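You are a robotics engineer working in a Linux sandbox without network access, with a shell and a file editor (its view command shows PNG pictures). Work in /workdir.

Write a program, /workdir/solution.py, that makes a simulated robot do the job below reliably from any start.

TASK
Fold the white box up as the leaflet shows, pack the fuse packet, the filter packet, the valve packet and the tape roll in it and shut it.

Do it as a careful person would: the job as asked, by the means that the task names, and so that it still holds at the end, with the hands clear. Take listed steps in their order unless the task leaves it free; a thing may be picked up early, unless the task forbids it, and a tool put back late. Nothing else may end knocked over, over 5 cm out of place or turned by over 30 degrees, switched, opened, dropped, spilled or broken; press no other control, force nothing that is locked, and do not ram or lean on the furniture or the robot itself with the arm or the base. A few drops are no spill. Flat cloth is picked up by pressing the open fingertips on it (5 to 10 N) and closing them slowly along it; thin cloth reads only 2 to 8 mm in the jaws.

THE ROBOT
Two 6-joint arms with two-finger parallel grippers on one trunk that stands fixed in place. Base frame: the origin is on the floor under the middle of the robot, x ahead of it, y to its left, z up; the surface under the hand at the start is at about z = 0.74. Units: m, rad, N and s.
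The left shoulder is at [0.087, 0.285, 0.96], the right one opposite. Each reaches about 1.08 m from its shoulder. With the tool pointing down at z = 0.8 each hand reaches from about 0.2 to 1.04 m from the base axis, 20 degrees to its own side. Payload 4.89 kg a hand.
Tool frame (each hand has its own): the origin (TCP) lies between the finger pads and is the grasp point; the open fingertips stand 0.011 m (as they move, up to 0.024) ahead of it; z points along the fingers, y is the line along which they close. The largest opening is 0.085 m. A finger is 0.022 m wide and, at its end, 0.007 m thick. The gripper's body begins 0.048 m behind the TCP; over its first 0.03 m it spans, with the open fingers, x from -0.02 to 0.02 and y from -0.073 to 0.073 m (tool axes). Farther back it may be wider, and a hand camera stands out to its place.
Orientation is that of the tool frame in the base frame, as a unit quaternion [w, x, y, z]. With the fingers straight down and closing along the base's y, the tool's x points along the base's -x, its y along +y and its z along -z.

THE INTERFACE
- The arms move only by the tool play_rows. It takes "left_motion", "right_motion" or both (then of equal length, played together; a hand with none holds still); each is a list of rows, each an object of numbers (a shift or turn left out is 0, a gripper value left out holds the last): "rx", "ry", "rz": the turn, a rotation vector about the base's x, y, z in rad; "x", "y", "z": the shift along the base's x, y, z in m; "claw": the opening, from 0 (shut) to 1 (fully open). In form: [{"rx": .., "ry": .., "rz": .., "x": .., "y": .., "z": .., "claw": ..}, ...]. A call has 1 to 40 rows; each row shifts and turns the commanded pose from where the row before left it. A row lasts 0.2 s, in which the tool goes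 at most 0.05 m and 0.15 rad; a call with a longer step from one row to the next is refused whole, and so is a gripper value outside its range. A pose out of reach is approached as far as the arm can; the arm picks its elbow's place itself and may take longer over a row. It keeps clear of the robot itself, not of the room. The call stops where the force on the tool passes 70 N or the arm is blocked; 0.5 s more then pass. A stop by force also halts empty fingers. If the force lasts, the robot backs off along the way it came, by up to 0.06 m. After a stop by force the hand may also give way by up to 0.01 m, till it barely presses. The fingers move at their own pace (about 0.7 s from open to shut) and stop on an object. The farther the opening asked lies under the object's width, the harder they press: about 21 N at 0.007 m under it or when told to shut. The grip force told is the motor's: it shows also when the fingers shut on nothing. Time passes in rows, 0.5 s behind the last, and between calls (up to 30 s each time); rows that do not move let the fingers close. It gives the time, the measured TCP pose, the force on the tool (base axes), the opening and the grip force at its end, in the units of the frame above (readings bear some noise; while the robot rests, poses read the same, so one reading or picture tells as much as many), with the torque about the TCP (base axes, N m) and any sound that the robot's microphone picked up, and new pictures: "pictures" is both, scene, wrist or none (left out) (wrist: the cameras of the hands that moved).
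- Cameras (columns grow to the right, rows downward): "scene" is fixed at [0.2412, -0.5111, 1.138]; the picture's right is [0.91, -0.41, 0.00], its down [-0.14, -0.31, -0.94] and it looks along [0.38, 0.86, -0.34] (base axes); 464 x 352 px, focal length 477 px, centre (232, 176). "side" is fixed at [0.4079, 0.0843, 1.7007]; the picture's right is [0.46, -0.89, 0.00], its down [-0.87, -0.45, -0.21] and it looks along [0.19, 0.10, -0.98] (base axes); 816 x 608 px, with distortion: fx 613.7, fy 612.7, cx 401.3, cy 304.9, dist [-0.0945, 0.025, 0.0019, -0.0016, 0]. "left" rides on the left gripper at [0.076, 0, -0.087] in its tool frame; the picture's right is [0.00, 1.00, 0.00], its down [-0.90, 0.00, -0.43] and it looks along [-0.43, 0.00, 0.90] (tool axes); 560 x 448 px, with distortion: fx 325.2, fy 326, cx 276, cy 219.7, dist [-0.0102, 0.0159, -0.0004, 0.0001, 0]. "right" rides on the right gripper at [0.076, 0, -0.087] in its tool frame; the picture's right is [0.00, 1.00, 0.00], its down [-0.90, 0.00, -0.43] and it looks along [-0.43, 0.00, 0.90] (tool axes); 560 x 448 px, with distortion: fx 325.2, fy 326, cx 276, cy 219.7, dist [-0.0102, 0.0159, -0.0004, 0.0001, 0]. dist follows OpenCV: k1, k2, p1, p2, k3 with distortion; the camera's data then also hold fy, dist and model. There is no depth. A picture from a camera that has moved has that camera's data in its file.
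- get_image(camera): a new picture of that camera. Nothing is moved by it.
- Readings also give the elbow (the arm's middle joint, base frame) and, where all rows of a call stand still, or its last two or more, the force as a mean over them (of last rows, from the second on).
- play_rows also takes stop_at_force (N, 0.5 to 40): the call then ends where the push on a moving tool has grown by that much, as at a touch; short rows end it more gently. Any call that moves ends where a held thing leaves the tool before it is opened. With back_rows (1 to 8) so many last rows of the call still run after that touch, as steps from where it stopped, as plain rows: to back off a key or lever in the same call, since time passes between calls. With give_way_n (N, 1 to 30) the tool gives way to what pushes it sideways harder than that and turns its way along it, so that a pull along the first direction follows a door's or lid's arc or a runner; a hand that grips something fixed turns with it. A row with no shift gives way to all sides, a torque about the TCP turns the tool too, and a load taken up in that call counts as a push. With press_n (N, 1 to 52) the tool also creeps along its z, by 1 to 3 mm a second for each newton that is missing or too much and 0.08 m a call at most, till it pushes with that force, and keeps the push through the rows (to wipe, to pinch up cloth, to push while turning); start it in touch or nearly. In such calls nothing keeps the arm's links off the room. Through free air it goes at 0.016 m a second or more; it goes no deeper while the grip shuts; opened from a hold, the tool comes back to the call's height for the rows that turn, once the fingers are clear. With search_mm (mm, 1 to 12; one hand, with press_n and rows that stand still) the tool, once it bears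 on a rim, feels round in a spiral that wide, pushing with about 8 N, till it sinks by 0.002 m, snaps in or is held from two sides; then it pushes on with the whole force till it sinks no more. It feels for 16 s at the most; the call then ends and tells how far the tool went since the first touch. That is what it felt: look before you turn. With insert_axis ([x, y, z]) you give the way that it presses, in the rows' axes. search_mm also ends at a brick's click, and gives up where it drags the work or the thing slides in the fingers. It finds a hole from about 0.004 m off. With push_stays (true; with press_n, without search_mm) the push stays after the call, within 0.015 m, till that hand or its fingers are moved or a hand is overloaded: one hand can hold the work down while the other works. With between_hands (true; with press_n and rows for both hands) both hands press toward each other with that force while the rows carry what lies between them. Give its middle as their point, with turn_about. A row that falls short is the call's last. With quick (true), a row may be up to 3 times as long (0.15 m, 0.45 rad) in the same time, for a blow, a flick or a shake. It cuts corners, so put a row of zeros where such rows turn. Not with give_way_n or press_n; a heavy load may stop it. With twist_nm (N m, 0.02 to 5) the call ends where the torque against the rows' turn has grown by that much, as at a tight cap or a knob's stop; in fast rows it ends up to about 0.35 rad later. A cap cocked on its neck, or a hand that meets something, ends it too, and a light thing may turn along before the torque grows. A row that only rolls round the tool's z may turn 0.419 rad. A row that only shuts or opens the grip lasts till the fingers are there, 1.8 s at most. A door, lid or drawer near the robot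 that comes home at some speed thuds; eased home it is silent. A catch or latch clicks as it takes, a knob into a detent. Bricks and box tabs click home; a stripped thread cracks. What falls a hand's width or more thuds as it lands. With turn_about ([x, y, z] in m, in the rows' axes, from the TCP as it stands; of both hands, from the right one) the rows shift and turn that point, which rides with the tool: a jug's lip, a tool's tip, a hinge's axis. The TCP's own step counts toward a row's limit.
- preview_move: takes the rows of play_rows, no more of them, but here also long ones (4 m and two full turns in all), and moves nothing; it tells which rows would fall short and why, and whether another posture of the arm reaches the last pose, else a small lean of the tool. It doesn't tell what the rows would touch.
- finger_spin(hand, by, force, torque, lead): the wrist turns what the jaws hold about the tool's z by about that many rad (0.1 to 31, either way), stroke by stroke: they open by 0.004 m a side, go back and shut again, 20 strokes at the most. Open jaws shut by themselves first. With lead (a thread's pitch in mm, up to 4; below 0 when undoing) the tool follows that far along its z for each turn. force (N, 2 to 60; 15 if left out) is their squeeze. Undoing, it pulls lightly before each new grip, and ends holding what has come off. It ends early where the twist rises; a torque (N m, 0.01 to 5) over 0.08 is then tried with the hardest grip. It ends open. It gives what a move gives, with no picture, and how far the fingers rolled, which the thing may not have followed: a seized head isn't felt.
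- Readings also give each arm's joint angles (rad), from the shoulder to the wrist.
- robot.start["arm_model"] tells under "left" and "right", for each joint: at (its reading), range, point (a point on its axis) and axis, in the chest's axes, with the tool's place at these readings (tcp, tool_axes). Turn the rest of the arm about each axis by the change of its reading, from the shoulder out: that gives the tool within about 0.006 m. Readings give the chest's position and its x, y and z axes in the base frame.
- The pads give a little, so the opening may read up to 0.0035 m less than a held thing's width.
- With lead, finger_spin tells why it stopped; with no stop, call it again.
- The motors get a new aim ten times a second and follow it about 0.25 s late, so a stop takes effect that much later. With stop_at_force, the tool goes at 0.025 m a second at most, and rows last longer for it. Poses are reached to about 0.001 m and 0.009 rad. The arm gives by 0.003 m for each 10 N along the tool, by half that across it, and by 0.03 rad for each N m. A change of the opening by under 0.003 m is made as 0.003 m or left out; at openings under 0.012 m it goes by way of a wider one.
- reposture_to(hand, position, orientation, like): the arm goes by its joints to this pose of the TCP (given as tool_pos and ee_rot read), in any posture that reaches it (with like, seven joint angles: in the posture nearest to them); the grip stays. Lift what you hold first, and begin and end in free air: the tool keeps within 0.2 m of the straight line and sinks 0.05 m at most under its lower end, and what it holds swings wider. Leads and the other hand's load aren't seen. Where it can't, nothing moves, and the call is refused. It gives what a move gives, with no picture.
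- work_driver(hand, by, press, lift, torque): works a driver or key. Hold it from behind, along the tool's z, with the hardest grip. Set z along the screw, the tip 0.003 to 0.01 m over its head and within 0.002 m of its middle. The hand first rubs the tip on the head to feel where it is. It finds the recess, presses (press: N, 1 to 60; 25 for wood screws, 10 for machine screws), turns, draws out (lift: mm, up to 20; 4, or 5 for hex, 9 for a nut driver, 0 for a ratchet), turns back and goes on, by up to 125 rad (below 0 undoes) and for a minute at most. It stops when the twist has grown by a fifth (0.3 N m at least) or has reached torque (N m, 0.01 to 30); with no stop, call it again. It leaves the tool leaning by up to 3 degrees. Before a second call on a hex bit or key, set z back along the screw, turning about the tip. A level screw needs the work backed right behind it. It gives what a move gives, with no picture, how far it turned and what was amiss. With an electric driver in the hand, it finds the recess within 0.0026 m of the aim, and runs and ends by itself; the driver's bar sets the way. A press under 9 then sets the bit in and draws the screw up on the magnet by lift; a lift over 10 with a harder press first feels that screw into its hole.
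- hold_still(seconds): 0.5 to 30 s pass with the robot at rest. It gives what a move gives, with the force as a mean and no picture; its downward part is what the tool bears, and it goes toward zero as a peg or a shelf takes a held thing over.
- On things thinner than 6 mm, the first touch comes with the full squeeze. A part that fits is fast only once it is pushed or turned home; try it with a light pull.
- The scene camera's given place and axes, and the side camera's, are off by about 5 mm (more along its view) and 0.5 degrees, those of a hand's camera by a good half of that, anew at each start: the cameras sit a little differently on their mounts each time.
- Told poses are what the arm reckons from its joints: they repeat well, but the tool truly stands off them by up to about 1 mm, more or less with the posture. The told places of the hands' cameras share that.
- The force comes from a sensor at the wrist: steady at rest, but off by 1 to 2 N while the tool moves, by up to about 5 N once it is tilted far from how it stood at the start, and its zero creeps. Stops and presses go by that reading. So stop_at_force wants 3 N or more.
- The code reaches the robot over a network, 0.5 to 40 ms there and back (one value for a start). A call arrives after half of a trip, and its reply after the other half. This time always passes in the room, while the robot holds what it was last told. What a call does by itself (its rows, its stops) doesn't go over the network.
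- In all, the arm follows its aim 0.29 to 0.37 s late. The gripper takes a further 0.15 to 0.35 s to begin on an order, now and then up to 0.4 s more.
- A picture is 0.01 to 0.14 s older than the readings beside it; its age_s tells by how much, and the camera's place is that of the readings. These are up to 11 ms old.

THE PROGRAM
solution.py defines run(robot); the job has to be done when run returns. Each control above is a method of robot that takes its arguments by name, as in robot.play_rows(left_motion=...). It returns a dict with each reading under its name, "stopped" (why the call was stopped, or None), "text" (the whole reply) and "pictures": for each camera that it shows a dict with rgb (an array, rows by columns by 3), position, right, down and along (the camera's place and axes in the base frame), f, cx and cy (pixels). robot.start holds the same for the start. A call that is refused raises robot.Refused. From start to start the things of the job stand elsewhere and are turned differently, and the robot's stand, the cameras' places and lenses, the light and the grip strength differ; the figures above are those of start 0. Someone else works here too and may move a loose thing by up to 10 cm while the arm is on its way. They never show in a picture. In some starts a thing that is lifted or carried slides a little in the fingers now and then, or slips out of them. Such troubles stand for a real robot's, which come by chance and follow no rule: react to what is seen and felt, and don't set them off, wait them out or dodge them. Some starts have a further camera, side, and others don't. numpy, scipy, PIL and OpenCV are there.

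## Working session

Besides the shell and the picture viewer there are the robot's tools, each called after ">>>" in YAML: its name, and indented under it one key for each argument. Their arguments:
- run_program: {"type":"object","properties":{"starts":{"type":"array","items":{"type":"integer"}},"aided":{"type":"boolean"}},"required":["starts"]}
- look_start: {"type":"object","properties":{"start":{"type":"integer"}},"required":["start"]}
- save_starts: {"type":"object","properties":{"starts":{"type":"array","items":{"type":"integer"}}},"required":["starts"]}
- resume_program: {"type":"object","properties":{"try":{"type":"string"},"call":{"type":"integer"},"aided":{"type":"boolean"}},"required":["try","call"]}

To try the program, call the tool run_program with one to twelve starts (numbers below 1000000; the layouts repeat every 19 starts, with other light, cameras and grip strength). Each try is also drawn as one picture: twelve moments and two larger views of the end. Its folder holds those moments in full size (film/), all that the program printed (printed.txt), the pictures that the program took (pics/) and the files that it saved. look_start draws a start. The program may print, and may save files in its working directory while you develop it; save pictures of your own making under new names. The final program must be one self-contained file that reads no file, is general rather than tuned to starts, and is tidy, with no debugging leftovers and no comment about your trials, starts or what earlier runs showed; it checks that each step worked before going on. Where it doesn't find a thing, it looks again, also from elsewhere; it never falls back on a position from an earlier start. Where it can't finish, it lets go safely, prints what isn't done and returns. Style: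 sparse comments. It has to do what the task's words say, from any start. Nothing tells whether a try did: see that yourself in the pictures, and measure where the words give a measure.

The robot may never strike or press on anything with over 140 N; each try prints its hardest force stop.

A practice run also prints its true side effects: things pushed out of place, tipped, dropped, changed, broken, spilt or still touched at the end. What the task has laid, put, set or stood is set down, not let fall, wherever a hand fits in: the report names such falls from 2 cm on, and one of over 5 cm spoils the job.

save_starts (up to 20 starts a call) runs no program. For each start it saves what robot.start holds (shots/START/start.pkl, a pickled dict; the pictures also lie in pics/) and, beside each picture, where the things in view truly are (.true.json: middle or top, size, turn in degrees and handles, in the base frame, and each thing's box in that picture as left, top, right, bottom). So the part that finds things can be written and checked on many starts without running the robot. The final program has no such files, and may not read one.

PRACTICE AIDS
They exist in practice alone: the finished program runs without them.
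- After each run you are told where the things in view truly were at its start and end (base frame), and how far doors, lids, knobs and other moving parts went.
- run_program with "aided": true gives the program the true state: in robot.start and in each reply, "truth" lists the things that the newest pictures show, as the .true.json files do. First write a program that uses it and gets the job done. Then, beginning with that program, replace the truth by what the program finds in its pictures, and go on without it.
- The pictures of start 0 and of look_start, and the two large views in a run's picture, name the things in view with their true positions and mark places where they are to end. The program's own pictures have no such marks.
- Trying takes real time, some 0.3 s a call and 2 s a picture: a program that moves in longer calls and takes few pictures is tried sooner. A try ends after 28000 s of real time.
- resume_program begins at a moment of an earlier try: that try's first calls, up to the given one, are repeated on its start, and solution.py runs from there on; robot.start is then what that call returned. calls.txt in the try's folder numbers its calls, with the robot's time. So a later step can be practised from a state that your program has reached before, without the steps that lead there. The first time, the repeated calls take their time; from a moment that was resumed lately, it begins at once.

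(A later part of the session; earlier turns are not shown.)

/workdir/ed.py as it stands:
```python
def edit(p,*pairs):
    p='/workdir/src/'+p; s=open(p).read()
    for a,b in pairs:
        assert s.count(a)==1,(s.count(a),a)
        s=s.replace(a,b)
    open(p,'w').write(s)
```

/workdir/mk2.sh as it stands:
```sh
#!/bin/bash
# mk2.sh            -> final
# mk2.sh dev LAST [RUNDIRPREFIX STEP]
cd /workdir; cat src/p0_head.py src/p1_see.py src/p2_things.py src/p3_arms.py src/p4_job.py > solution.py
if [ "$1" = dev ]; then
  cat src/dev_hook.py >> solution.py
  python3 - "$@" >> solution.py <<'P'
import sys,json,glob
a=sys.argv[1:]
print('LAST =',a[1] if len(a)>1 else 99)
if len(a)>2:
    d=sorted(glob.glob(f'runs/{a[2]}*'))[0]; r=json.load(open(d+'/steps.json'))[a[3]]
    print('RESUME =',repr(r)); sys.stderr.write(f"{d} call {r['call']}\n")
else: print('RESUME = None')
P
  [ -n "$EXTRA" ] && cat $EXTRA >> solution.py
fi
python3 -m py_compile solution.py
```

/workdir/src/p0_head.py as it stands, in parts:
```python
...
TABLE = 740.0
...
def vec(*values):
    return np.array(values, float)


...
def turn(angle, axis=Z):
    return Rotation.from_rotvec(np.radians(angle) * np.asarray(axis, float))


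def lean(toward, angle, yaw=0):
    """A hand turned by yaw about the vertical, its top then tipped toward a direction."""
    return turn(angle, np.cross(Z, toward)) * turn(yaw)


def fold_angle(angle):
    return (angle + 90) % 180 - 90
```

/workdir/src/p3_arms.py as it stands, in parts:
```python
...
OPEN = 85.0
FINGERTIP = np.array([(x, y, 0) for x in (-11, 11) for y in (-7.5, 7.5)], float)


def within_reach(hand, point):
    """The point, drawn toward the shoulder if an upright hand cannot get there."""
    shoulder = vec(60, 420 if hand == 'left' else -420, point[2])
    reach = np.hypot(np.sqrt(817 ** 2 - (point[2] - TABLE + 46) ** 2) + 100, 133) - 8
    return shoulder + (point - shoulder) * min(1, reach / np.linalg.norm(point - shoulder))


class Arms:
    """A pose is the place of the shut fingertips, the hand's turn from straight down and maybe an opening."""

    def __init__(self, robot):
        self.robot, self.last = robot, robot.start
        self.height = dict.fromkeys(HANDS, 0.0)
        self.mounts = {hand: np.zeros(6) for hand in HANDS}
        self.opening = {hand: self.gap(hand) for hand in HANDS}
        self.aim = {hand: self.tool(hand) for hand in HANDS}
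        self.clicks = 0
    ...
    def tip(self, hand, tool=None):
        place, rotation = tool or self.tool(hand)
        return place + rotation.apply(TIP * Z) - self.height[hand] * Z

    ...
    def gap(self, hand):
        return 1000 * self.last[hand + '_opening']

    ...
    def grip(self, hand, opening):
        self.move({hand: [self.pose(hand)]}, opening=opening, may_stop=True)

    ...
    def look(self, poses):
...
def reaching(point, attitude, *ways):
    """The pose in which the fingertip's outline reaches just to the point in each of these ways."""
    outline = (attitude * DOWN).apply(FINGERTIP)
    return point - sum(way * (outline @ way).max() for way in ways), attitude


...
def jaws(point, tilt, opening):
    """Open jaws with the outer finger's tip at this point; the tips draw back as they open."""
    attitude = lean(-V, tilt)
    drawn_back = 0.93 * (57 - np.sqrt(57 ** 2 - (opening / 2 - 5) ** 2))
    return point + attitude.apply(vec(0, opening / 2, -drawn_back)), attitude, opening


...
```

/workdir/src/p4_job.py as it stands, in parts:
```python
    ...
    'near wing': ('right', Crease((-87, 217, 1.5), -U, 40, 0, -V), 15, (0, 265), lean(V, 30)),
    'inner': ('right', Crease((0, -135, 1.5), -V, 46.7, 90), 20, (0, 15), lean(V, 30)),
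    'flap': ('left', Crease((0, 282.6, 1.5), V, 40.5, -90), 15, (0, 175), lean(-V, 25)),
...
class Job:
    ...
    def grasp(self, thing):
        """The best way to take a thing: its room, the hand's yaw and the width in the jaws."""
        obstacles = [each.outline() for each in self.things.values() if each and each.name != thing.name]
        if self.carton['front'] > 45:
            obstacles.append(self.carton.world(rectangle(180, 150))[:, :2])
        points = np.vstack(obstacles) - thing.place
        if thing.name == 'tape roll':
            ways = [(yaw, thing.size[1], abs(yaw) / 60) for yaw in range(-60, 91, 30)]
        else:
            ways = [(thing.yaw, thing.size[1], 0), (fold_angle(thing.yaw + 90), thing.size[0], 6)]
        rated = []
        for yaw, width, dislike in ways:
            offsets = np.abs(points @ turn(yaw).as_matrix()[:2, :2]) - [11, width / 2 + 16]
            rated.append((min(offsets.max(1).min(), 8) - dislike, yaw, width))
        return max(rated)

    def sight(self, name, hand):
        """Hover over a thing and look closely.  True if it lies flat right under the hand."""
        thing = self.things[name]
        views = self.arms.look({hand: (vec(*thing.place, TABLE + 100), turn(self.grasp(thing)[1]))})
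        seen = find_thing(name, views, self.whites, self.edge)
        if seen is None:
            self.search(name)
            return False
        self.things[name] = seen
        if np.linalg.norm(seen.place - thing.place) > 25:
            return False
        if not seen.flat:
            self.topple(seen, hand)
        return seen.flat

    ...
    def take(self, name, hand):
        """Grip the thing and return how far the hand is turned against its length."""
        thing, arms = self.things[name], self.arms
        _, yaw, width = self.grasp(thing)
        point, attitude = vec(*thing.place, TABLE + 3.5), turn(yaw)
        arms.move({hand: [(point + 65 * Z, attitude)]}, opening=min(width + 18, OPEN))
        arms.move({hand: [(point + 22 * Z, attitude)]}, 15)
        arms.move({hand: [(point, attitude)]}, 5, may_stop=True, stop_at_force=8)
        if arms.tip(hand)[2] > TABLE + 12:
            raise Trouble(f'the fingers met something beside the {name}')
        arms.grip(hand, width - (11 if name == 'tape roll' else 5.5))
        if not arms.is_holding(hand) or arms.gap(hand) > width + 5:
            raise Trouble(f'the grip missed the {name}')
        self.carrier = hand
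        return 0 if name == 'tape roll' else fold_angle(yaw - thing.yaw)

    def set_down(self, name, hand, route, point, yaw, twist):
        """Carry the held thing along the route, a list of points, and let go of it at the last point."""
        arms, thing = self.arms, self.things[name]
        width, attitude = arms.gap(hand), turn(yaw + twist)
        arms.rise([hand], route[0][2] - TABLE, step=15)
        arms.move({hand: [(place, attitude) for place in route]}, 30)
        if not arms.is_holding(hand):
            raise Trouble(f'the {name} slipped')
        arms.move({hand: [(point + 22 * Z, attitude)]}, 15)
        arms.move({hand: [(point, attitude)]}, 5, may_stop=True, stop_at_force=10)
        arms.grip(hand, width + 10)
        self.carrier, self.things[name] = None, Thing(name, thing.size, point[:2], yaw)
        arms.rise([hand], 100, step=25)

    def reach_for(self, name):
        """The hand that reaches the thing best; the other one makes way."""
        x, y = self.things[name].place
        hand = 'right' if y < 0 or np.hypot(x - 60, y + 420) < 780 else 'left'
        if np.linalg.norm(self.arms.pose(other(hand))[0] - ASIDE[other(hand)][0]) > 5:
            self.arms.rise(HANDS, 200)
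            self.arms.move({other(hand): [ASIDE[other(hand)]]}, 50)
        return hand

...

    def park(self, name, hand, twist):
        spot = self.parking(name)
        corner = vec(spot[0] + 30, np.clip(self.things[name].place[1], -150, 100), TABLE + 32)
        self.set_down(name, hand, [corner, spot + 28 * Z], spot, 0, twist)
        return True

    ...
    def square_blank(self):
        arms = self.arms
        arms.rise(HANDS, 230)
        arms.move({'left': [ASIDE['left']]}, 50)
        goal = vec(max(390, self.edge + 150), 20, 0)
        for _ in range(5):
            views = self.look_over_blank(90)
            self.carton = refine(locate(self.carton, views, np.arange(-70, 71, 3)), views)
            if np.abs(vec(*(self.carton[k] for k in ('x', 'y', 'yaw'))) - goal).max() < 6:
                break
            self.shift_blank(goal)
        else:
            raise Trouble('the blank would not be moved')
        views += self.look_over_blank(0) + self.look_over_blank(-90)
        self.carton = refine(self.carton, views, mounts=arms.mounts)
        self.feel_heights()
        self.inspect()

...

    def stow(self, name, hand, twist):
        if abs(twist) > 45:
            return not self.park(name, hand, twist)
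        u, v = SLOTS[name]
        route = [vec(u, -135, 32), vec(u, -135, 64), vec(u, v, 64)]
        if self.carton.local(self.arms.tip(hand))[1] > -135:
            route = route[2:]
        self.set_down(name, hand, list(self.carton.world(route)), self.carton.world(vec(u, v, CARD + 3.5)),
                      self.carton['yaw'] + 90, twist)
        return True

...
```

```bash
cd /workdir; python3 - <<'E'
from ed import edit
edit('p3_arms.py',
('''def within_reach(hand, point):
    """The point, drawn toward the shoulder if an upright hand cannot get there."""
    shoulder = vec(60, 420 if hand == 'left' else -420, point[2])
''','''def within_reach(hand, point):
    """The point, drawn toward the shoulder if an upright hand cannot get there."""
    shoulder = vec(*SHOULDERS[hand], point[2])
'''),
('''FINGERTIP = np.array''','''SHOULDERS = {'left': vec(60, 420), 'right': vec(60, -420)}
FINGERTIP = np.array'''),
('''class Arms:
''','''def can_grasp(hand, place, attitude):
    """Whether the wrist is neither too near the shoulder nor too far from it, with the fingers on the table."""
    return 290 < np.linalg.norm(place + 266 * attitude.apply(Z)[:2] - SHOULDERS[hand]) < 900


def hand_for(place):
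    return 'right' if place[1] < 0 or np.linalg.norm(place - SHOULDERS['right']) < 780 else 'left'


class Arms:
'''))
edit('p4_job.py',
('''        """The best way to take a thing: its room, the hand's yaw and the width in the jaws."""''',
 '''        """The best way to take a thing: its merit, the hand's yaw and tilt and the width in the jaws."""'''),
('''            rated.append((min(offsets.max(1).min(), 8) - dislike, yaw, width))
''','''            tilt = next((tilt for tilt in sorted(range(-32, 33, 8), key=abs)
                         if can_grasp(hand_for(thing.place), thing.place, turn(yaw) * lean(U, tilt))), 40)
            rated.append((min(offsets.max(1).min(), 8) - dislike - abs(tilt) / 3, yaw, tilt, width))
'''),
('''        views = self.arms.look({hand: (vec(*thing.place, TABLE + 100), turn(self.grasp(thing)[1]))})
''','''        _, yaw, tilt, _ = self.grasp(thing)
        views = self.arms.look({hand: (vec(*thing.place, TABLE + 100), turn(yaw) * lean(U, tilt))})
'''),
('''        """Grip the thing and return how far the hand is turned against its length."""
        thing, arms = self.things[name], self.arms
        _, yaw, width = self.grasp(thing)
        point, attitude = vec(*thing.place, TABLE + 3.5), turn(yaw)
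''','''        """Grip the thing and return the hand's attitude in the thing's own axes."""
        thing, arms = self.things[name], self.arms
        _, yaw, tilt, width = self.grasp(thing)
        point, attitude = reaching(vec(*thing.place, TABLE + 3.5), turn(yaw) * lean(U, tilt), -Z)
'''),
('''        if arms.tip(hand)[2] > TABLE + 12:''','''        if arms.tip(hand)[2] > point[2] + 8:'''),
('''        return 0 if name == 'tape roll' else fold_angle(yaw - thing.yaw)
''','''        return turn(0 if name == 'tape roll' else fold_angle(yaw - thing.yaw)) * lean(U, tilt)
'''),
('''point, yaw, twist):''','''point, yaw, grip):'''),
('''        width, attitude = arms.gap(hand), turn(yaw + twist)
''','''        width, (point, attitude) = arms.gap(hand), reaching(point, turn(yaw) * grip, -Z)
'''),
('''        x, y = self.things[name].place
        hand = 'right' if y < 0 or np.hypot(x - 60, y + 420) < 780 else 'left'
''','''        hand = hand_for(self.things[name].place)
'''),
('''    def park(self, name, hand, twist):''','''    def park(self, name, hand, grip):'''),
('''        self.set_down(name, hand, [corner, spot + 28 * Z], spot, 0, twist)
''','''        yaw = 0 if can_grasp(hand, spot[:2], grip) else -90
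        self.set_down(name, hand, [corner, spot + 28 * Z], spot, yaw, grip)
'''),
('''    def stow(self, name, hand, twist):
        if abs(twist) > 45:
            return not self.park(name, hand, twist)
''','''    def stow(self, name, hand, grip):
        if grip.magnitude() > 0.1:
            return not self.park(name, hand, grip)
'''),
('''self.carton['yaw'] + 90, twist)''','''self.carton['yaw'] + 90, grip)'''),
('''self.edge + 150)''','''self.edge + 168)'''),
('''20, (0, 15), lean(V, 30)),''','''20, (0, 30), lean(V, 18, -90)),'''),
)
E
./mk2.sh dev 99; grep -n "twist" src/*.py
```

```text
(no output)
```

>>> run_program:
  starts: [1,5,13,16,17,18,4,11]
  aided: true

```text
start 1: the program ran to its end; ended at 142 s after 68 calls; force stops 1, the hardest at 70 N; side effects: none; picture: runs/060_start1/film.png
truly, at the start (base frame, m): white box middle [0.448, 0.011, 0.741], turned 36.0 degrees; fuse packet middle [0.614, 0.26, 0.748], turned 2.0 degrees; white box inside top [0.447, 0.012, 0.743], turned 36.0 degrees; filter packet middle [0.671, 0.097, 0.749], turned 142.0 degrees; valve packet middle [0.737, 0.244, 0.749], turned -162.0 degrees; tape roll middle [0.703, -0.078, 0.748], turned 64.0 degrees; heater bar middle [0.708, -0.26, 0.746], turned 0.0 degrees; drip tray middle [0.708, -0.305, 0.747], turned 0.0 degrees; oblong gasket middle [0.708, -0.365, 0.746], turned 0.0 degrees; dark lid middle [0.708, -0.453, 0.752], turned 0.0 degrees; white box inner wall middle [0.542, -0.119, 0.741], turned to -0.0 degrees (shut 90.0, open 0.0); white box wall top middle [0.526, -0.097, 0.741], turned to -0.0 degrees (shut 90.0, open 0.0); white box front wall middle [0.51, -0.075, 0.741], turned to -0.0 degrees (shut 90.0, open 0.0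); white box right front ear middle [0.605, -0.008, 0.741], turned to -0.0 degrees (shut 90.0, open 0.0); white box left front ear middle [0.418, -0.144, 0.741], turned to -0.0 degrees (shut 90.0, open 0.0); white box right lid wing middle [0.41, 0.242, 0.741], turned to 0.0 degrees (shut 90.0, open 0.0)
truly, at the end (base frame, m): white box middle [0.432, 0.025, 0.742], turned 13.0 degrees; fuse packet middle [0.36, -0.346, 0.748], turned 0.0 degrees; white box inside top [0.431, 0.027, 0.743], turned 13.0 degrees; filter packet middle [0.438, -0.344, 0.749], turned 180.0 degrees; valve packet middle [0.359, -0.271, 0.749], turned -180.0 degrees; tape roll middle [0.439, -0.27, 0.748], turned 67.0 degrees; white box inner wall middle [0.469, -0.13, 0.742], turned to -0.0 degrees (shut 90.0, open 0.0); white box wall top middle [0.462, -0.104, 0.742], turned to -0.0 degrees (shut 90.0, open 0.0); white box lid flap middle [0.362, 0.32, 0.742], turned to -0.0 degrees (shut 90.0, open 0.0); white box front wall middle [0.456, -0.077, 0.742], turned to 0.1 degrees (shut 90.0, open 0.0); white box right lid wing middle [0.486, 0.254, 0.742], turned to 0.1 degrees (shut 90.0, open 0.0); white box lid middle [0.384, 0.226, 0.742], turned to 0.0 degrees (shut 90.0, open 0.0); white box right front ear middle [0.569, -0.052, 0.742], turned to 0.0 degrees (shut 90.0, open 0.0); white box left front ear middle [0.344, -0.106, 0.742], turned to 0.0 degrees (shut 90.0, open 0.0); white box left lid wing middle [0.281, 0.205, 0.742], turned to -0.0 degrees (shut 90.0, open 0.0); white box right side middle [0.544, 0.052, 0.742], turned to 0.1 degrees (shut 90.0, open 0.0)
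truly, parts that move: white box inner wall turns from 90 (shut) to 0 (open) degrees: -0 at the start, -0 to -0 on the way, -0 at the end; white box wall top turns from 90 (shut) to 0 (open) degrees: -0 at the start, -0 to -0 on the way, -0 at the end; white box front wall turns from 90 (shut) to 0 (open) degrees: -0 at the start, -0 to 0.1 on the way, 0.1 at the end; white box right front ear turns from 90 (shut) to 0 (open) degrees: -0 at the start, -0 to -0 on the way, 0 at the end; white box left front ear turns from 90 (shut) to 0 (open) degrees: -0 at the start, -0 to -0 on the way, 0 at the end; white box right lid wing turns from 90 (shut) to 0 (open) degrees: 0 at the start, 0 to 0.1 on the way, 0.1 at the end; white box right back ear turns from 90 (shut) to 0 (open) degrees: 0 at the start, 0 to 0 on the way, 0 at the end; white box right side turns from 90 (shut) to 0 (open) degrees: 0 at the start, 0 to 0.1 on the way, 0.1 at the end
STOPPED stopped in row 5 (left hand): the force on the tool passed its limit at 70 N (the readings are from after the stop); the commanded pose is now the measured one [68] [0, 0, 0]

start 5: the program ran to its end; ended at 816 s after 303 calls; force stops 1, the hardest at 70 N; side effects: none; picture: runs/060_start5/film.png
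truly, at the start (base frame, m): white box middle [0.392, 0.095, 0.741], turned -25.0 degrees; fuse packet middle [0.682, 0.346, 0.748], turned -97.0 degrees; white box inside top [0.393, 0.096, 0.743], turned -25.0 degrees; filter packet middle [0.572, -0.084, 0.749], turned -21.0 degrees; valve packet middle [0.621, 0.132, 0.749], turned -173.0 degrees; tape roll middle [0.589, 0.005, 0.748], turned 108.0 degrees; white box lid flap middle [0.519, 0.369, 0.741], turned to 0.0 degrees (shut 90.0, open 0.0); white box lid middle [0.479, 0.282, 0.741], turned to 0.0 degrees (shut 90.0, open 0.0); white box left lid wing middle [0.385, 0.329, 0.741], turned to 0.0 degrees (shut 90.0, open 0.0); heater bar middle [0.608, -0.26, 0.746], turned 0.0 degrees; white box right lid wing middle [0.576, 0.241, 0.741], turned to 0.0 degrees (shut 90.0, open 0.0); drip tray middle [0.608, -0.305, 0.747], turned 0.0 degrees; oblong gasket middle [0.608, -0.365, 0.746], turned 0.0 degrees; white box back wall middle [0.437, 0.191, 0.741], turned to -0.0 degrees (shut 90.0, open 0.0); box leaflet middle [0.771, 0.068, 0.873], turned -87.0 degrees; white box left back ear middle [0.332, 0.239, 0.741], turned to 0.0 degrees (shut 90.0, open 0.0)
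truly, at the end (base frame, m): white box middle [0.391, -0.053, 0.741], turned 2.0 degrees; fuse packet middle [0.357, -0.017, 0.751], turned -88.0 degrees; white box inside top [0.391, -0.051, 0.743], turned 2.0 degrees; filter packet middle [0.422, -0.015, 0.752], turned 93.0 degrees; valve packet middle [0.36, -0.081, 0.752], turned -88.0 degrees; tape roll middle [0.425, -0.079, 0.751], turned -156.0 degrees; white box wall top middle [0.394, -0.131, 0.79], turned to 88.1 degrees (shut 90.0, open 0.0); white box lid middle [0.39, -0.046, 0.787], turned to 93.9 degrees (shut 90.0, open 0.0); white box inner wall middle [0.393, -0.128, 0.766], turned to 91.1 degrees (shut 90.0, open 0.0); white box front wall middle [0.394, -0.135, 0.766], turned to 89.4 degrees (shut 90.0, open 0.0); white box lid flap middle [0.393, -0.123, 0.766], turned to 85.8 degrees (shut 90.0, open 0.0); white box right front ear middle [0.456, -0.129, 0.765], turned to 89.6 degrees (shut 90.0, open 0.0); white box left front ear middle [0.332, -0.133, 0.765], turned to 89.6 degrees (shut 90.0, open 0.0); white box right lid wing middle [0.476, -0.045, 0.769], turned to 95.0 degrees (shut 90.0, open 0.0); white box left lid wing middle [0.305, -0.052, 0.769], turned to 94.6 degrees (shut 90.0, open 0.0); white box right side middle [0.482, -0.05, 0.766], turned to 90.6 degrees (shut 90.0, open 0.0)
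truly, parts that move: white box lid flap turns from 90 (shut) to 0 (open) degrees: 0 at the start, 0 to 117 on the way, 85.8 at the end; white box lid turns from 90 (shut) to 0 (open) degrees: 0 at the start, -0.6 to 93.9 on the way, 93.9 at the end; white box left lid wing turns from 90 (shut) to 0 (open) degrees: 0 at the start, 0 to 160.5 on the way, 94.6 at the end; white box right lid wing turns from 90 (shut) to 0 (open) degrees: 0 at the start, 0 to 161.1 on the way, 95 at the end; white box back wall turns from 90 (shut) to 0 (open) degrees: -0 at the start, -0.7 to 91 on the way, 87.6 at the end; white box left back ear turns from 90 (shut) to 0 (open) degrees: 0 at the start, -68.7 to 159.4 on the way, 91 at the end; white box right side turns from 90 (shut) to 0 (open) degrees: 0 at the start, 0 to 157.6 on the way, 90.6 at the end; white box right front ear turns from 90 (shut) to 0 (open) degrees: -0 at the start, -68 to 156.5 on the way, 89.6 at the end
Interrupted: stopped in row 8 (left hand): the force on the tool passed its limit at 70 N (the readings are from after the stop); the commanded pose is now the measured one [131]
DONE 816.0 [303] [0, 0, 1, 2, 2, 2, 2, 3, 1, 1, 1]

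start 13: the program ran to its end; ended at 819 s after 296 calls; force stops 0; side effects: none; picture: runs/060_start13/film.png
truly, at the start (base frame, m): white box middle [0.491, -0.001, 0.741], turned 3.0 degrees; fuse packet middle [0.68, 0.265, 0.748], turned 163.0 degrees; white box inside top [0.491, 0.0, 0.743], turned 3.0 degrees; filter packet middle [0.684, 0.393, 0.749], turned -49.0 degrees; valve packet middle [0.695, 0.132, 0.749], turned 81.0 degrees; tape roll middle [0.729, 0.034, 0.748], turned 121.0 degrees; white box front wall middle [0.497, -0.107, 0.741], turned to -0.0 degrees (shut 90.0, open 0.0); white box right front ear middle [0.612, -0.102, 0.741], turned to -0.0 degrees (shut 90.0, open 0.0); white box wall top middle [0.499, -0.134, 0.741], turned to -0.0 degrees (shut 90.0, open 0.0); white box lid flap middle [0.473, 0.3, 0.741], turned to 0.0 degrees (shut 90.0, open 0.0); white box inner wall middle [0.5, -0.161, 0.741], turned to 0.0 degrees (shut 90.0, open 0.0); white box right side middle [0.606, 0.005, 0.741], turned to 0.0 degrees (shut 90.0, open 0.0); white box right lid wing middle [0.584, 0.214, 0.741], turned to 0.0 degrees (shut 90.0, open 0.0); white box left front ear middle [0.382, -0.115, 0.741], turned to -0.0 degrees (shut 90.0, open 0.0); white box lid middle [0.479, 0.205, 0.741], turned to 0.0 degrees (shut 90.0, open 0.0); white box left side middle [0.375, -0.008, 0.741], turned to 0.0 degrees (shut 90.0, open 0.0)
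truly, at the end (base frame, m): white box middle [0.448, -0.057, 0.741], turned 2.0 degrees; fuse packet middle [0.414, -0.024, 0.751], turned -88.0 degrees; white box inside top [0.448, -0.056, 0.743], turned 2.0 degrees; filter packet middle [0.481, -0.022, 0.752], turned 92.0 degrees; valve packet middle [0.416, -0.088, 0.752], turned 92.0 degrees; tape roll middle [0.482, -0.085, 0.751], turned -149.0 degrees; white box wall top middle [0.451, -0.136, 0.79], turned to 78.8 degrees (shut 90.0, open 0.0); white box lid middle [0.448, -0.05, 0.788], turned to 93.8 degrees (shut 90.0, open 0.0); white box inner wall middle [0.451, -0.132, 0.767], turned to 100.2 degrees (shut 90.0, open 0.0); white box front wall middle [0.451, -0.139, 0.766], turned to 89.5 degrees (shut 90.0, open 0.0); white box lid flap middle [0.45, -0.128, 0.766], turned to 85.9 degrees (shut 90.0, open 0.0); white box left front ear middle [0.389, -0.138, 0.765], turned to 89.6 degrees (shut 90.0, open 0.0); white box right front ear middle [0.513, -0.134, 0.765], turned to 89.6 degrees (shut 90.0, open 0.0); white box left lid wing middle [0.362, -0.056, 0.769], turned to 94.6 degrees (shut 90.0, open 0.0); white box right lid wing middle [0.533, -0.05, 0.769], turned to 95.4 degrees (shut 90.0, open 0.0); white box left side middle [0.357, -0.06, 0.766], turned to 90.8 degrees (shut 90.0, open 0.0)
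truly, parts that move: white box front wall turns from 90 (shut) to 0 (open) degrees: -0 at the start, -0.1 to 90.7 on the way, 89.5 at the end; white box right front ear turns from 90 (shut) to 0 (open) degrees: -0 at the start, -68.1 to 157.2 on the way, 89.6 at the end; white box wall top turns from 90 (shut) to 0 (open) degrees: -0 at the start, -0 to 81.2 on the way, 78.8 at the end; white box lid flap turns from 90 (shut) to 0 (open) degrees: 0 at the start, 0 to 114.9 on the way, 85.9 at the end; white box inner wall turns from 90 (shut) to 0 (open) degrees: 0 at the start, 0 to 153.3 on the way, 100.2 at the end; white box right side turns from 90 (shut) to 0 (open) degrees: 0 at the start, 0 to 157.6 on the way, 90.8 at the end; white box right lid wing turns from 90 (shut) to 0 (open) degrees: 0 at the start, 0 to 161.7 on the way, 95.4 at the end; white box left front ear turns from 90 (shut) to 0 (open) degrees: -0 at the start, -68.4 to 148.4 on the way, 89.6 at the end
DONE 819.5 [296] [0, 0, 1, 2, 2, 1, 2, 3, 1, 1, 1]

start 16: the program ran to its end; ended at 850 s after 312 calls; force stops 2, the hardest at 70 N; side effects: none; picture: runs/060_start16/film.png
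truly, at the start (base frame, m): white box middle [0.417, 0.121, 0.741], turned 14.0 degrees; fuse packet middle [0.604, 0.38, 0.748], turned 118.0 degrees; white box inside top [0.417, 0.122, 0.743], turned 14.0 degrees; filter packet middle [0.653, 0.228, 0.749], turned 114.0 degrees; valve packet middle [0.667, 0.079, 0.749], turned -65.0 degrees; tape roll middle [0.586, -0.057, 0.748], turned -131.0 degrees; white box right lid wing middle [0.467, 0.35, 0.741], turned to 0.0 degrees (shut 90.0, open 0.0); white box right back ear middle [0.503, 0.251, 0.741], turned to 0.0 degrees (shut 90.0, open 0.0); white box right front ear middle [0.556, 0.046, 0.741], turned to -0.0 degrees (shut 90.0, open 0.0); white box inner wall middle [0.457, -0.034, 0.741], turned to 0.0 degrees (shut 90.0, open 0.0); white box wall top middle [0.451, -0.008, 0.741], turned to -0.0 degrees (shut 90.0, open 0.0); white box front wall middle [0.444, 0.018, 0.741], turned to -0.0 degrees (shut 90.0, open 0.0); white box lid middle [0.366, 0.32, 0.741], turned to 0.0 degrees (shut 90.0, open 0.0); box leaflet middle [0.837, 0.169, 0.873], turned -98.0 degrees; white box right side middle [0.529, 0.15, 0.741], turned to 0.0 degrees (shut 90.0, open 0.0); white box lid flap middle [0.342, 0.413, 0.741], turned to 0.0 degrees (shut 90.0, open 0.0)
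truly, at the end (base frame, m): white box middle [0.401, -0.055, 0.741], turned 2.0 degrees; fuse packet middle [0.367, -0.021, 0.751], turned -88.0 degrees; white box inside top [0.401, -0.053, 0.743], turned 2.0 degrees; filter packet middle [0.433, -0.02, 0.752], turned -88.0 degrees; valve packet middle [0.369, -0.084, 0.752], turned 91.0 degrees; tape roll middle [0.435, -0.082, 0.751], turned -39.0 degrees; white box wall top middle [0.403, -0.133, 0.79], turned to 77.4 degrees (shut 90.0, open 0.0); white box lid middle [0.4, -0.048, 0.788], turned to 93.8 degrees (shut 90.0, open 0.0); white box inner wall middle [0.403, -0.129, 0.767], turned to 101.6 degrees (shut 90.0, open 0.0); white box front wall middle [0.403, -0.136, 0.766], turned to 89.6 degrees (shut 90.0, open 0.0); white box lid flap middle [0.403, -0.125, 0.766], turned to 85.9 degrees (shut 90.0, open 0.0); white box right front ear middle [0.465, -0.131, 0.765], turned to 89.6 degrees (shut 90.0, open 0.0); white box left front ear middle [0.341, -0.135, 0.765], turned to 89.6 degrees (shut 90.0, open 0.0); white box right lid wing middle [0.486, -0.048, 0.769], turned to 95.1 degrees (shut 90.0, open 0.0); white box left lid wing middle [0.315, -0.053, 0.769], turned to 94.8 degrees (shut 90.0, open 0.0); white box right side middle [0.492, -0.052, 0.766], turned to 90.6 degrees (shut 90.0, open 0.0)
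truly, parts that move: white box right lid wing turns from 90 (shut) to 0 (open) degrees: 0 at the start, 0 to 161.2 on the way, 95.1 at the end; white box right back ear turns from 90 (shut) to 0 (open) degrees: 0 at the start, -67.5 to 157.5 on the way, 91 at the end; white box right front ear turns from 90 (shut) to 0 (open) degrees: -0 at the start, -67.5 to 155 on the way, 89.6 at the end; white box inner wall turns from 90 (shut) to 0 (open) degrees: 0 at the start, 0 to 150.9 on the way, 101.6 at the end; white box wall top turns from 90 (shut) to 0 (open) degrees: -0 at the start, -0 to 79.7 on the way, 77.4 at the end; white box front wall turns from 90 (shut) to 0 (open) degrees: -0 at the start, -0.1 to 90.7 on the way, 89.6 at the end; white box lid turns from 90 (shut) to 0 (open) degrees: 0 at the start, -0.6 to 93.8 on the way, 93.8 at the end; white box right side turns from 90 (shut) to 0 (open) degrees: 0 at the start, 0 to 157.5 on the way, 90.6 at the end
Interrupted: stopped in row 10 (left hand): the force on the tool passed its limit at 70 N (the readings are from after the stop); the commanded pose is now the measured one [131]
Interrupted: stopped in row 8 (left hand): the force on the tool passed its limit at 70 N (the readings are from after the stop); the commanded pose is now the measured one [140]
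DONE 849.5 [312] [0, 0, 1, 2, 2, 3, 2, 3, 1, 1, 1]

start 17: the program ran to its end; ended at 878 s after 321 calls; force stops 3, the hardest at 70 N; side effects: none; picture: runs/060_start17/film.png
truly, at the start (base frame, m): white box middle [0.41, 0.055, 0.741], turned -17.0 degrees; fuse packet middle [0.651, 0.225, 0.748], turned 108.0 degrees; white box inside top [0.411, 0.057, 0.743], turned -17.0 degrees; filter packet middle [0.616, 0.136, 0.749], turned -94.0 degrees; valve packet middle [0.609, 0.409, 0.749], turned 175.0 degrees; tape roll middle [0.63, 0.005, 0.748], turned 67.0 degrees; heater bar middle [0.658, -0.21, 0.746], turned 0.0 degrees; drip tray middle [0.658, -0.255, 0.747], turned 0.0 degrees; oblong gasket middle [0.658, -0.315, 0.746], turned 0.0 degrees; white box right front ear middle [0.489, -0.082, 0.741], turned to -0.0 degrees (shut 90.0, open 0.0); white box right side middle [0.521, 0.021, 0.741], turned to 0.0 degrees (shut 90.0, open 0.0); dark lid middle [0.658, -0.402, 0.752], turned 0.0 degrees; white box lid flap middle [0.5, 0.344, 0.741], turned to 0.0 degrees (shut 90.0, open 0.0); white box wall top middle [0.371, -0.072, 0.741], turned to -0.0 degrees (shut 90.0, open 0.0); white box front wall middle [0.379, -0.046, 0.741], turned to -0.0 degrees (shut 90.0, open 0.0); white box inner wall middle [0.363, -0.098, 0.741], turned to 0.0 degrees (shut 90.0, open 0.0)
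truly, at the end (base frame, m): white box middle [0.399, -0.055, 0.741], turned 2.0 degrees; fuse packet middle [0.365, -0.025, 0.751], turned -88.0 degrees; white box inside top [0.399, -0.053, 0.743], turned 2.0 degrees; filter packet middle [0.432, -0.022, 0.752], turned -88.0 degrees; valve packet middle [0.368, -0.087, 0.752], turned -88.0 degrees; tape roll middle [0.434, -0.086, 0.751], turned 159.0 degrees; white box wall top middle [0.401, -0.133, 0.79], turned to 77.7 degrees (shut 90.0, open 0.0); white box inner wall middle [0.401, -0.129, 0.767], turned to 101.2 degrees (shut 90.0, open 0.0); white box lid middle [0.399, -0.048, 0.788], turned to 93.9 degrees (shut 90.0, open 0.0); white box front wall middle [0.402, -0.136, 0.766], turned to 89.6 degrees (shut 90.0, open 0.0); white box lid flap middle [0.401, -0.125, 0.766], turned to 85.9 degrees (shut 90.0, open 0.0); white box right front ear middle [0.463, -0.131, 0.765], turned to 89.6 degrees (shut 90.0, open 0.0); white box left front ear middle [0.339, -0.135, 0.765], turned to 89.6 degrees (shut 90.0, open 0.0); white box right lid wing middle [0.484, -0.048, 0.769], turned to 94.8 degrees (shut 90.0, open 0.0); white box left lid wing middle [0.314, -0.053, 0.769], turned to 94.9 degrees (shut 90.0, open 0.0); white box right side middle [0.49, -0.052, 0.766], turned to 90.6 degrees (shut 90.0, open 0.0)
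truly, parts that move: white box right front ear turns from 90 (shut) to 0 (open) degrees: -0 at the start, -67.4 to 159.5 on the way, 89.6 at the end; white box right side turns from 90 (shut) to 0 (open) degrees: 0 at the start, 0 to 157.4 on the way, 90.6 at the end; white box lid flap turns from 90 (shut) to 0 (open) degrees: 0 at the start, 0 to 114.2 on the way, 85.9 at the end; white box wall top turns from 90 (shut) to 0 (open) degrees: -0 at the start, -0 to 80.8 on the way, 77.7 at the end; white box front wall turns from 90 (shut) to 0 (open) degrees: -0 at the start, -0.1 to 90.7 on the way, 89.6 at the end; white box inner wall turns from 90 (shut) to 0 (open) degrees: 0 at the start, 0 to 151.6 on the way, 101.2 at the end; white box right lid wing turns from 90 (shut) to 0 (open) degrees: 0 at the start, 0 to 160.7 on the way, 94.8 at the end; white box lid turns from 90 (shut) to 0 (open) degrees: 0 at the start, -0.7 to 93.9 on the way, 93.9 at the end
Interrupted: stopped in row 8 (left hand): the force on the tool passed its limit at 70 N (the readings are from after the stop); the commanded pose is now the measured one [131]
Interrupted: stopped in row 7 (left hand): the force on the tool passed its limit at 70 N (the readings are from after the stop); the commanded pose is now the measured one [140]
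Interrupted: stopped in row 9 (left hand): the force on the tool passed its limit at 70 N (the readings are from after the stop); the commanded pose is now the measured one [149]
DONE 877.9 [321] [0, 0, 1, 2, 2, 4, 2, 3, 1, 1, 1]

start 18: the program ran to its end; ended at 909 s after 334 calls; force stops 3, the hardest at 70 N; side effects: none; picture: runs/060_start18/film.png
truly, at the start (base frame, m): white box middle [0.434, -0.002, 0.741], turned 23.0 degrees; fuse packet middle [0.696, 0.258, 0.748], turned -150.0 degrees; white box inside top [0.433, 0.0, 0.743], turned 23.0 degrees; filter packet middle [0.558, 0.216, 0.749], turned 79.0 degrees; valve packet middle [0.643, 0.127, 0.749], turned -60.0 degrees; tape roll middle [0.726, 0.164, 0.748], turned 1.0 degrees; white box right lid wing middle [0.447, 0.233, 0.741], turned to 0.0 degrees (shut 90.0, open 0.0); white box right front ear middle [0.582, -0.054, 0.741], turned to -0.0 degrees (shut 90.0, open 0.0); white box wall top middle [0.487, -0.124, 0.741], turned to -0.0 degrees (shut 90.0, open 0.0); white box inner wall middle [0.498, -0.148, 0.741], turned to 0.0 degrees (shut 90.0, open 0.0); white box front wall middle [0.476, -0.099, 0.741], turned to -0.0 degrees (shut 90.0, open 0.0); white box right back ear middle [0.498, 0.141, 0.741], turned to 0.0 degrees (shut 90.0, open 0.0); white box right side middle [0.54, 0.045, 0.741], turned to 0.0 degrees (shut 90.0, open 0.0); heater bar middle [0.658, -0.26, 0.746], turned 0.0 degrees; white box left front ear middle [0.371, -0.146, 0.741], turned to -0.0 degrees (shut 90.0, open 0.0); white box lid middle [0.352, 0.188, 0.741], turned to 0.0 degrees (shut 90.0, open 0.0)
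truly, at the end (base frame, m): white box middle [0.402, -0.06, 0.741], turned 2.0 degrees; fuse packet middle [0.367, -0.025, 0.751], turned -88.0 degrees; white box inside top [0.402, -0.058, 0.743], turned 2.0 degrees; filter packet middle [0.433, -0.023, 0.752], turned 92.0 degrees; valve packet middle [0.369, -0.088, 0.752], turned 92.0 degrees; tape roll middle [0.435, -0.086, 0.751], turned 93.0 degrees; white box wall top middle [0.404, -0.138, 0.79], turned to 77.8 degrees (shut 90.0, open 0.0); white box lid middle [0.401, -0.053, 0.788], turned to 93.6 degrees (shut 90.0, open 0.0); white box inner wall middle [0.404, -0.135, 0.767], turned to 101.1 degrees (shut 90.0, open 0.0); white box lid flap middle [0.404, -0.13, 0.767], turned to 86.1 degrees (shut 90.0, open 0.0); white box front wall middle [0.404, -0.142, 0.766], turned to 89.6 degrees (shut 90.0, open 0.0); white box left front ear middle [0.342, -0.14, 0.765], turned to 89.6 degrees (shut 90.0, open 0.0); white box right front ear middle [0.466, -0.136, 0.765], turned to 89.6 degrees (shut 90.0, open 0.0); white box left lid wing middle [0.316, -0.058, 0.769], turned to 94.3 degrees (shut 90.0, open 0.0); white box right lid wing middle [0.487, -0.053, 0.769], turned to 95.0 degrees (shut 90.0, open 0.0); white box left side middle [0.311, -0.063, 0.766], turned to 90.8 degrees (shut 90.0, open 0.0)
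truly, parts that move: white box right lid wing turns from 90 (shut) to 0 (open) degrees: 0 at the start, 0 to 161 on the way, 95 at the end; white box right front ear turns from 90 (shut) to 0 (open) degrees: -0 at the start, -65.5 to 155.2 on the way, 89.6 at the end; white box wall top turns from 90 (shut) to 0 (open) degrees: -0 at the start, -0 to 80.2 on the way, 77.8 at the end; white box inner wall turns from 90 (shut) to 0 (open) degrees: 0 at the start, 0 to 151 on the way, 101.1 at the end; white box front wall turns from 90 (shut) to 0 (open) degrees: -0 at the start, -0.1 to 90.7 on the way, 89.6 at the end; white box right back ear turns from 90 (shut) to 0 (open) degrees: 0 at the start, -65.5 to 159.6 on the way, 90.7 at the end; white box right side turns from 90 (shut) to 0 (open) degrees: 0 at the start, 0 to 156.8 on the way, 90.9 at the end; white box left front ear turns from 90 (shut) to 0 (open) degrees: -0 at the start, -64.1 to 148.8 on the way, 89.6 at the end
Interrupted: stopped in row 7 (left hand): the force on the tool passed its limit at 70 N (the readings are from after the stop); the commanded pose is now the measured one [129]
Interrupted: stopped in row 8 (left hand): the force on the tool passed its limit at 70 N (the readings are from after the stop); the commanded pose is now the measured one [138]
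Interrupted: stopped in row 8 (left hand): the force on the tool passed its limit at 70 N (the readings are from after the stop); the commanded pose is now the measured one [147]
DONE 908.7 [334] [0, 0, 1, 2, 2, 4, 2, 4, 1, 1, 1]

start 4: the program ran to its end; ended at 713 s after 254 calls; force stops 0; side effects: none; picture: runs/060_start4/film.png
truly, at the start (base frame, m): white box middle [0.652, -0.004, 0.741], turned -31.0 degrees; fuse packet middle [0.827, 0.084, 0.751], turned 60.0 degrees; white box inside top [0.653, -0.003, 0.743], turned -31.0 degrees; filter packet middle [0.637, 0.329, 0.749], turned -10.0 degrees; valve packet middle [0.829, -0.042, 0.749], turned 56.0 degrees; tape roll middle [0.788, 0.168, 0.751], turned 56.0 degrees; white box inner wall middle [0.57, -0.141, 0.741], turned to -0.0 degrees (shut 90.0, open 0.0); white box wall top middle [0.584, -0.118, 0.741], turned to -0.0 degrees (shut 90.0, open 0.0); white box front wall middle [0.598, -0.095, 0.741], turned to -0.0 degrees (shut 90.0, open 0.0); white box left front ear middle [0.498, -0.037, 0.742], turned to -0.0 degrees (shut 90.0, open 0.0); white box right front ear middle [0.696, -0.156, 0.741], turned to -0.0 degrees (shut 90.0, open 0.0); white box left lid wing middle [0.67, 0.23, 0.741], turned to 0.0 degrees (shut 90.0, open 0.0); white box left back ear middle [0.608, 0.146, 0.741], turned to 0.0 degrees (shut 90.0, open 0.0); white box left side middle [0.553, 0.055, 0.741], turned to 0.0 degrees (shut 90.0, open 0.0); white box right side middle [0.752, -0.064, 0.741], turned to 0.0 degrees (shut 90.0, open 0.0); white box lid middle [0.759, 0.173, 0.741], turned to 0.0 degrees (shut 90.0, open 0.0)
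truly, at the end (base frame, m): white box middle [0.545, -0.055, 0.741], turned 2.0 degrees; fuse packet middle [0.512, -0.023, 0.751], turned 92.0 degrees; white box inside top [0.545, -0.053, 0.743], turned 2.0 degrees; filter packet middle [0.536, -0.346, 0.749], turned -90.0 degrees; valve packet middle [0.456, -0.27, 0.749], turned 0.0 degrees; tape roll middle [0.534, -0.27, 0.748], turned 58.0 degrees; white box wall top middle [0.548, -0.133, 0.79], turned to 78.5 degrees (shut 90.0, open 0.0); white box front wall middle [0.548, -0.136, 0.766], turned to 89.5 degrees (shut 90.0, open 0.0); white box inner wall middle [0.548, -0.129, 0.767], turned to 100.5 degrees (shut 90.0, open 0.0); white box left front ear middle [0.486, -0.135, 0.765], turned to 89.6 degrees (shut 90.0, open 0.0); white box right front ear middle [0.61, -0.131, 0.765], turned to 89.6 degrees (shut 90.0, open 0.0); white box left side middle [0.454, -0.058, 0.766], turned to 90.7 degrees (shut 90.0, open 0.0); white box right side middle [0.637, -0.051, 0.766], turned to 90.7 degrees (shut 90.0, open 0.0); white box left back ear middle [0.478, 0.019, 0.765], turned to 93.4 degrees (shut 90.0, open 0.0); white box right back ear middle [0.607, 0.024, 0.765], turned to 92.7 degrees (shut 90.0, open 0.0); white box back wall middle [0.542, 0.045, 0.757], turned to 41.3 degrees (shut 90.0, open 0.0)
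truly, parts that move: white box inner wall turns from 90 (shut) to 0 (open) degrees: -0 at the start, -0 to 150.7 on the way, 100.5 at the end; white box wall top turns from 90 (shut) to 0 (open) degrees: -0 at the start, -0 to 80.7 on the way, 78.5 at the end; white box front wall turns from 90 (shut) to 0 (open) degrees: -0 at the start, -0 to 90.7 on the way, 89.5 at the end; white box left front ear turns from 90 (shut) to 0 (open) degrees: -0 at the start, -68.3 to 151 on the way, 89.6 at the end; white box right front ear turns from 90 (shut) to 0 (open) degrees: -0 at the start, -60.5 to 156.7 on the way, 89.6 at the end; white box left lid wing turns from 90 (shut) to 0 (open) degrees: 0 at the start, 0 to 160.7 on the way, 94.8 at the end; white box left back ear turns from 90 (shut) to 0 (open) degrees: 0 at the start, -68.3 to 159.7 on the way, 93.4 at the end; white box left side turns from 90 (shut) to 0 (open) degrees: 0 at the start, 0 to 157.6 on the way, 90.7 at the end
Interrupted: out of reach [247]
Interrupted: out of reach [248]
Interrupted: out of reach [249]
Interrupted: out of reach [250]
Interrupted: out of reach [251]
Interrupted: out of reach [252]
Interrupted: out of reach [253]
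Interrupted: out of reach [254]
STOPPED the filter packet could not be moved [254] [0, 0, 1, 2, 2, 1, 2, 4, 1, 0]

start 11: the program ran to its end; ended at 696 s after 252 calls; force stops 1, the hardest at 70 N; side effects: none; picture: runs/060_start11/film.png
truly, at the start (base frame, m): white box middle [0.609, 0.02, 0.741], turned 1.0 degrees; fuse packet middle [0.706, 0.408, 0.748], turned 111.0 degrees; white box inside top [0.608, 0.022, 0.743], turned 1.0 degrees; filter packet middle [0.801, 0.136, 0.749], turned -169.0 degrees; valve packet middle [0.747, -0.086, 0.752], turned 115.0 degrees; tape roll middle [0.82, -0.071, 0.748], turned 18.0 degrees; white box inner wall middle [0.612, -0.14, 0.741], turned to 0.0 degrees (shut 90.0, open 0.0); white box lid flap middle [0.602, 0.322, 0.741], turned to 0.0 degrees (shut 90.0, open 0.0); white box wall top middle [0.611, -0.113, 0.741], turned to 0.0 degrees (shut 90.0, open 0.0); white box front wall middle [0.611, -0.086, 0.741], turned to -0.0 degrees (shut 90.0, open 0.0); white box right lid wing middle [0.71, 0.231, 0.741], turned to 0.0 degrees (shut 90.0, open 0.0); white box left front ear middle [0.495, -0.09, 0.741], turned to -0.0 degrees (shut 90.0, open 0.0); white box lid middle [0.604, 0.226, 0.741], turned to 0.0 degrees (shut 90.0, open 0.0); white box right front ear middle [0.726, -0.085, 0.741], turned to -0.0 degrees (shut 90.0, open 0.0); white box left lid wing middle [0.499, 0.227, 0.741], turned to 0.0 degrees (shut 90.0, open 0.0); heater bar middle [0.808, -0.26, 0.746], turned 0.0 degrees
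truly, at the end (base frame, m): white box middle [0.548, -0.051, 0.741], turned 2.0 degrees; fuse packet middle [0.516, -0.018, 0.751], turned -88.0 degrees; white box inside top [0.548, -0.049, 0.743], turned 2.0 degrees; filter packet middle [0.536, -0.346, 0.749], turned 90.0 degrees; valve packet middle [0.456, -0.27, 0.749], turned -180.0 degrees; tape roll middle [0.535, -0.269, 0.748], turned 19.0 degrees; white box wall top middle [0.551, -0.13, 0.79], turned to 77.9 degrees (shut 90.0, open 0.0); white box front wall middle [0.551, -0.133, 0.766], turned to 89.5 degrees (shut 90.0, open 0.0); white box inner wall middle [0.551, -0.126, 0.767], turned to 101.1 degrees (shut 90.0, open 0.0); white box left front ear middle [0.488, -0.132, 0.765], turned to 89.6 degrees (shut 90.0, open 0.0); white box right front ear middle [0.613, -0.127, 0.765], turned to 89.6 degrees (shut 90.0, open 0.0); white box left side middle [0.457, -0.054, 0.766], turned to 90.2 degrees (shut 90.0, open 0.0); white box right side middle [0.639, -0.048, 0.766], turned to 90.2 degrees (shut 90.0, open 0.0); white box left back ear middle [0.481, 0.023, 0.765], turned to 93.3 degrees (shut 90.0, open 0.0); white box right back ear middle [0.61, 0.028, 0.765], turned to 92.7 degrees (shut 90.0, open 0.0); white box back wall middle [0.545, 0.049, 0.757], turned to 41.0 degrees (shut 90.0, open 0.0)
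truly, parts that move: white box inner wall turns from 90 (shut) to 0 (open) degrees: 0 at the start, 0 to 154.9 on the way, 101.1 at the end; white box lid flap turns from 90 (shut) to 0 (open) degrees: 0 at the start, 0 to 114.3 on the way, 61 at the end; white box wall top turns from 90 (shut) to 0 (open) degrees: 0 at the start, 0 to 80.4 on the way, 77.9 at the end; white box front wall turns from 90 (shut) to 0 (open) degrees: -0 at the start, -0.1 to 90.7 on the way, 89.5 at the end; white box right lid wing turns from 90 (shut) to 0 (open) degrees: 0 at the start, 0 to 161.2 on the way, 95.2 at the end; white box left front ear turns from 90 (shut) to 0 (open) degrees: -0 at the start, -68.2 to 143.2 on the way, 89.6 at the end; white box lid turns from 90 (shut) to 0 (open) degrees: 0 at the start, -0.6 to 12 on the way, 0.1 at the end; white box right front ear turns from 90 (shut) to 0 (open) degrees: -0 at the start, -63.9 to 161.3 on the way, 89.6 at the end
Interrupted: stopped in row 27 (left hand): the force on the tool passed its limit at 70 N (the readings are from after the stop); the commanded pose is now the measured one [131]
Interrupted: out of reach [245]
Interrupted: out of reach [246]
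Interrupted: out of reach [247]
Interrupted: out of reach [248]
Interrupted: out of reach [249]
Interrupted: out of reach [250]
Interrupted: out of reach [251]
Interrupted: out of reach [252]
STOPPED the filter packet could not be moved [252] [0, 0, 1, 2, 2, 2, 2, 3, 1, 0]
```

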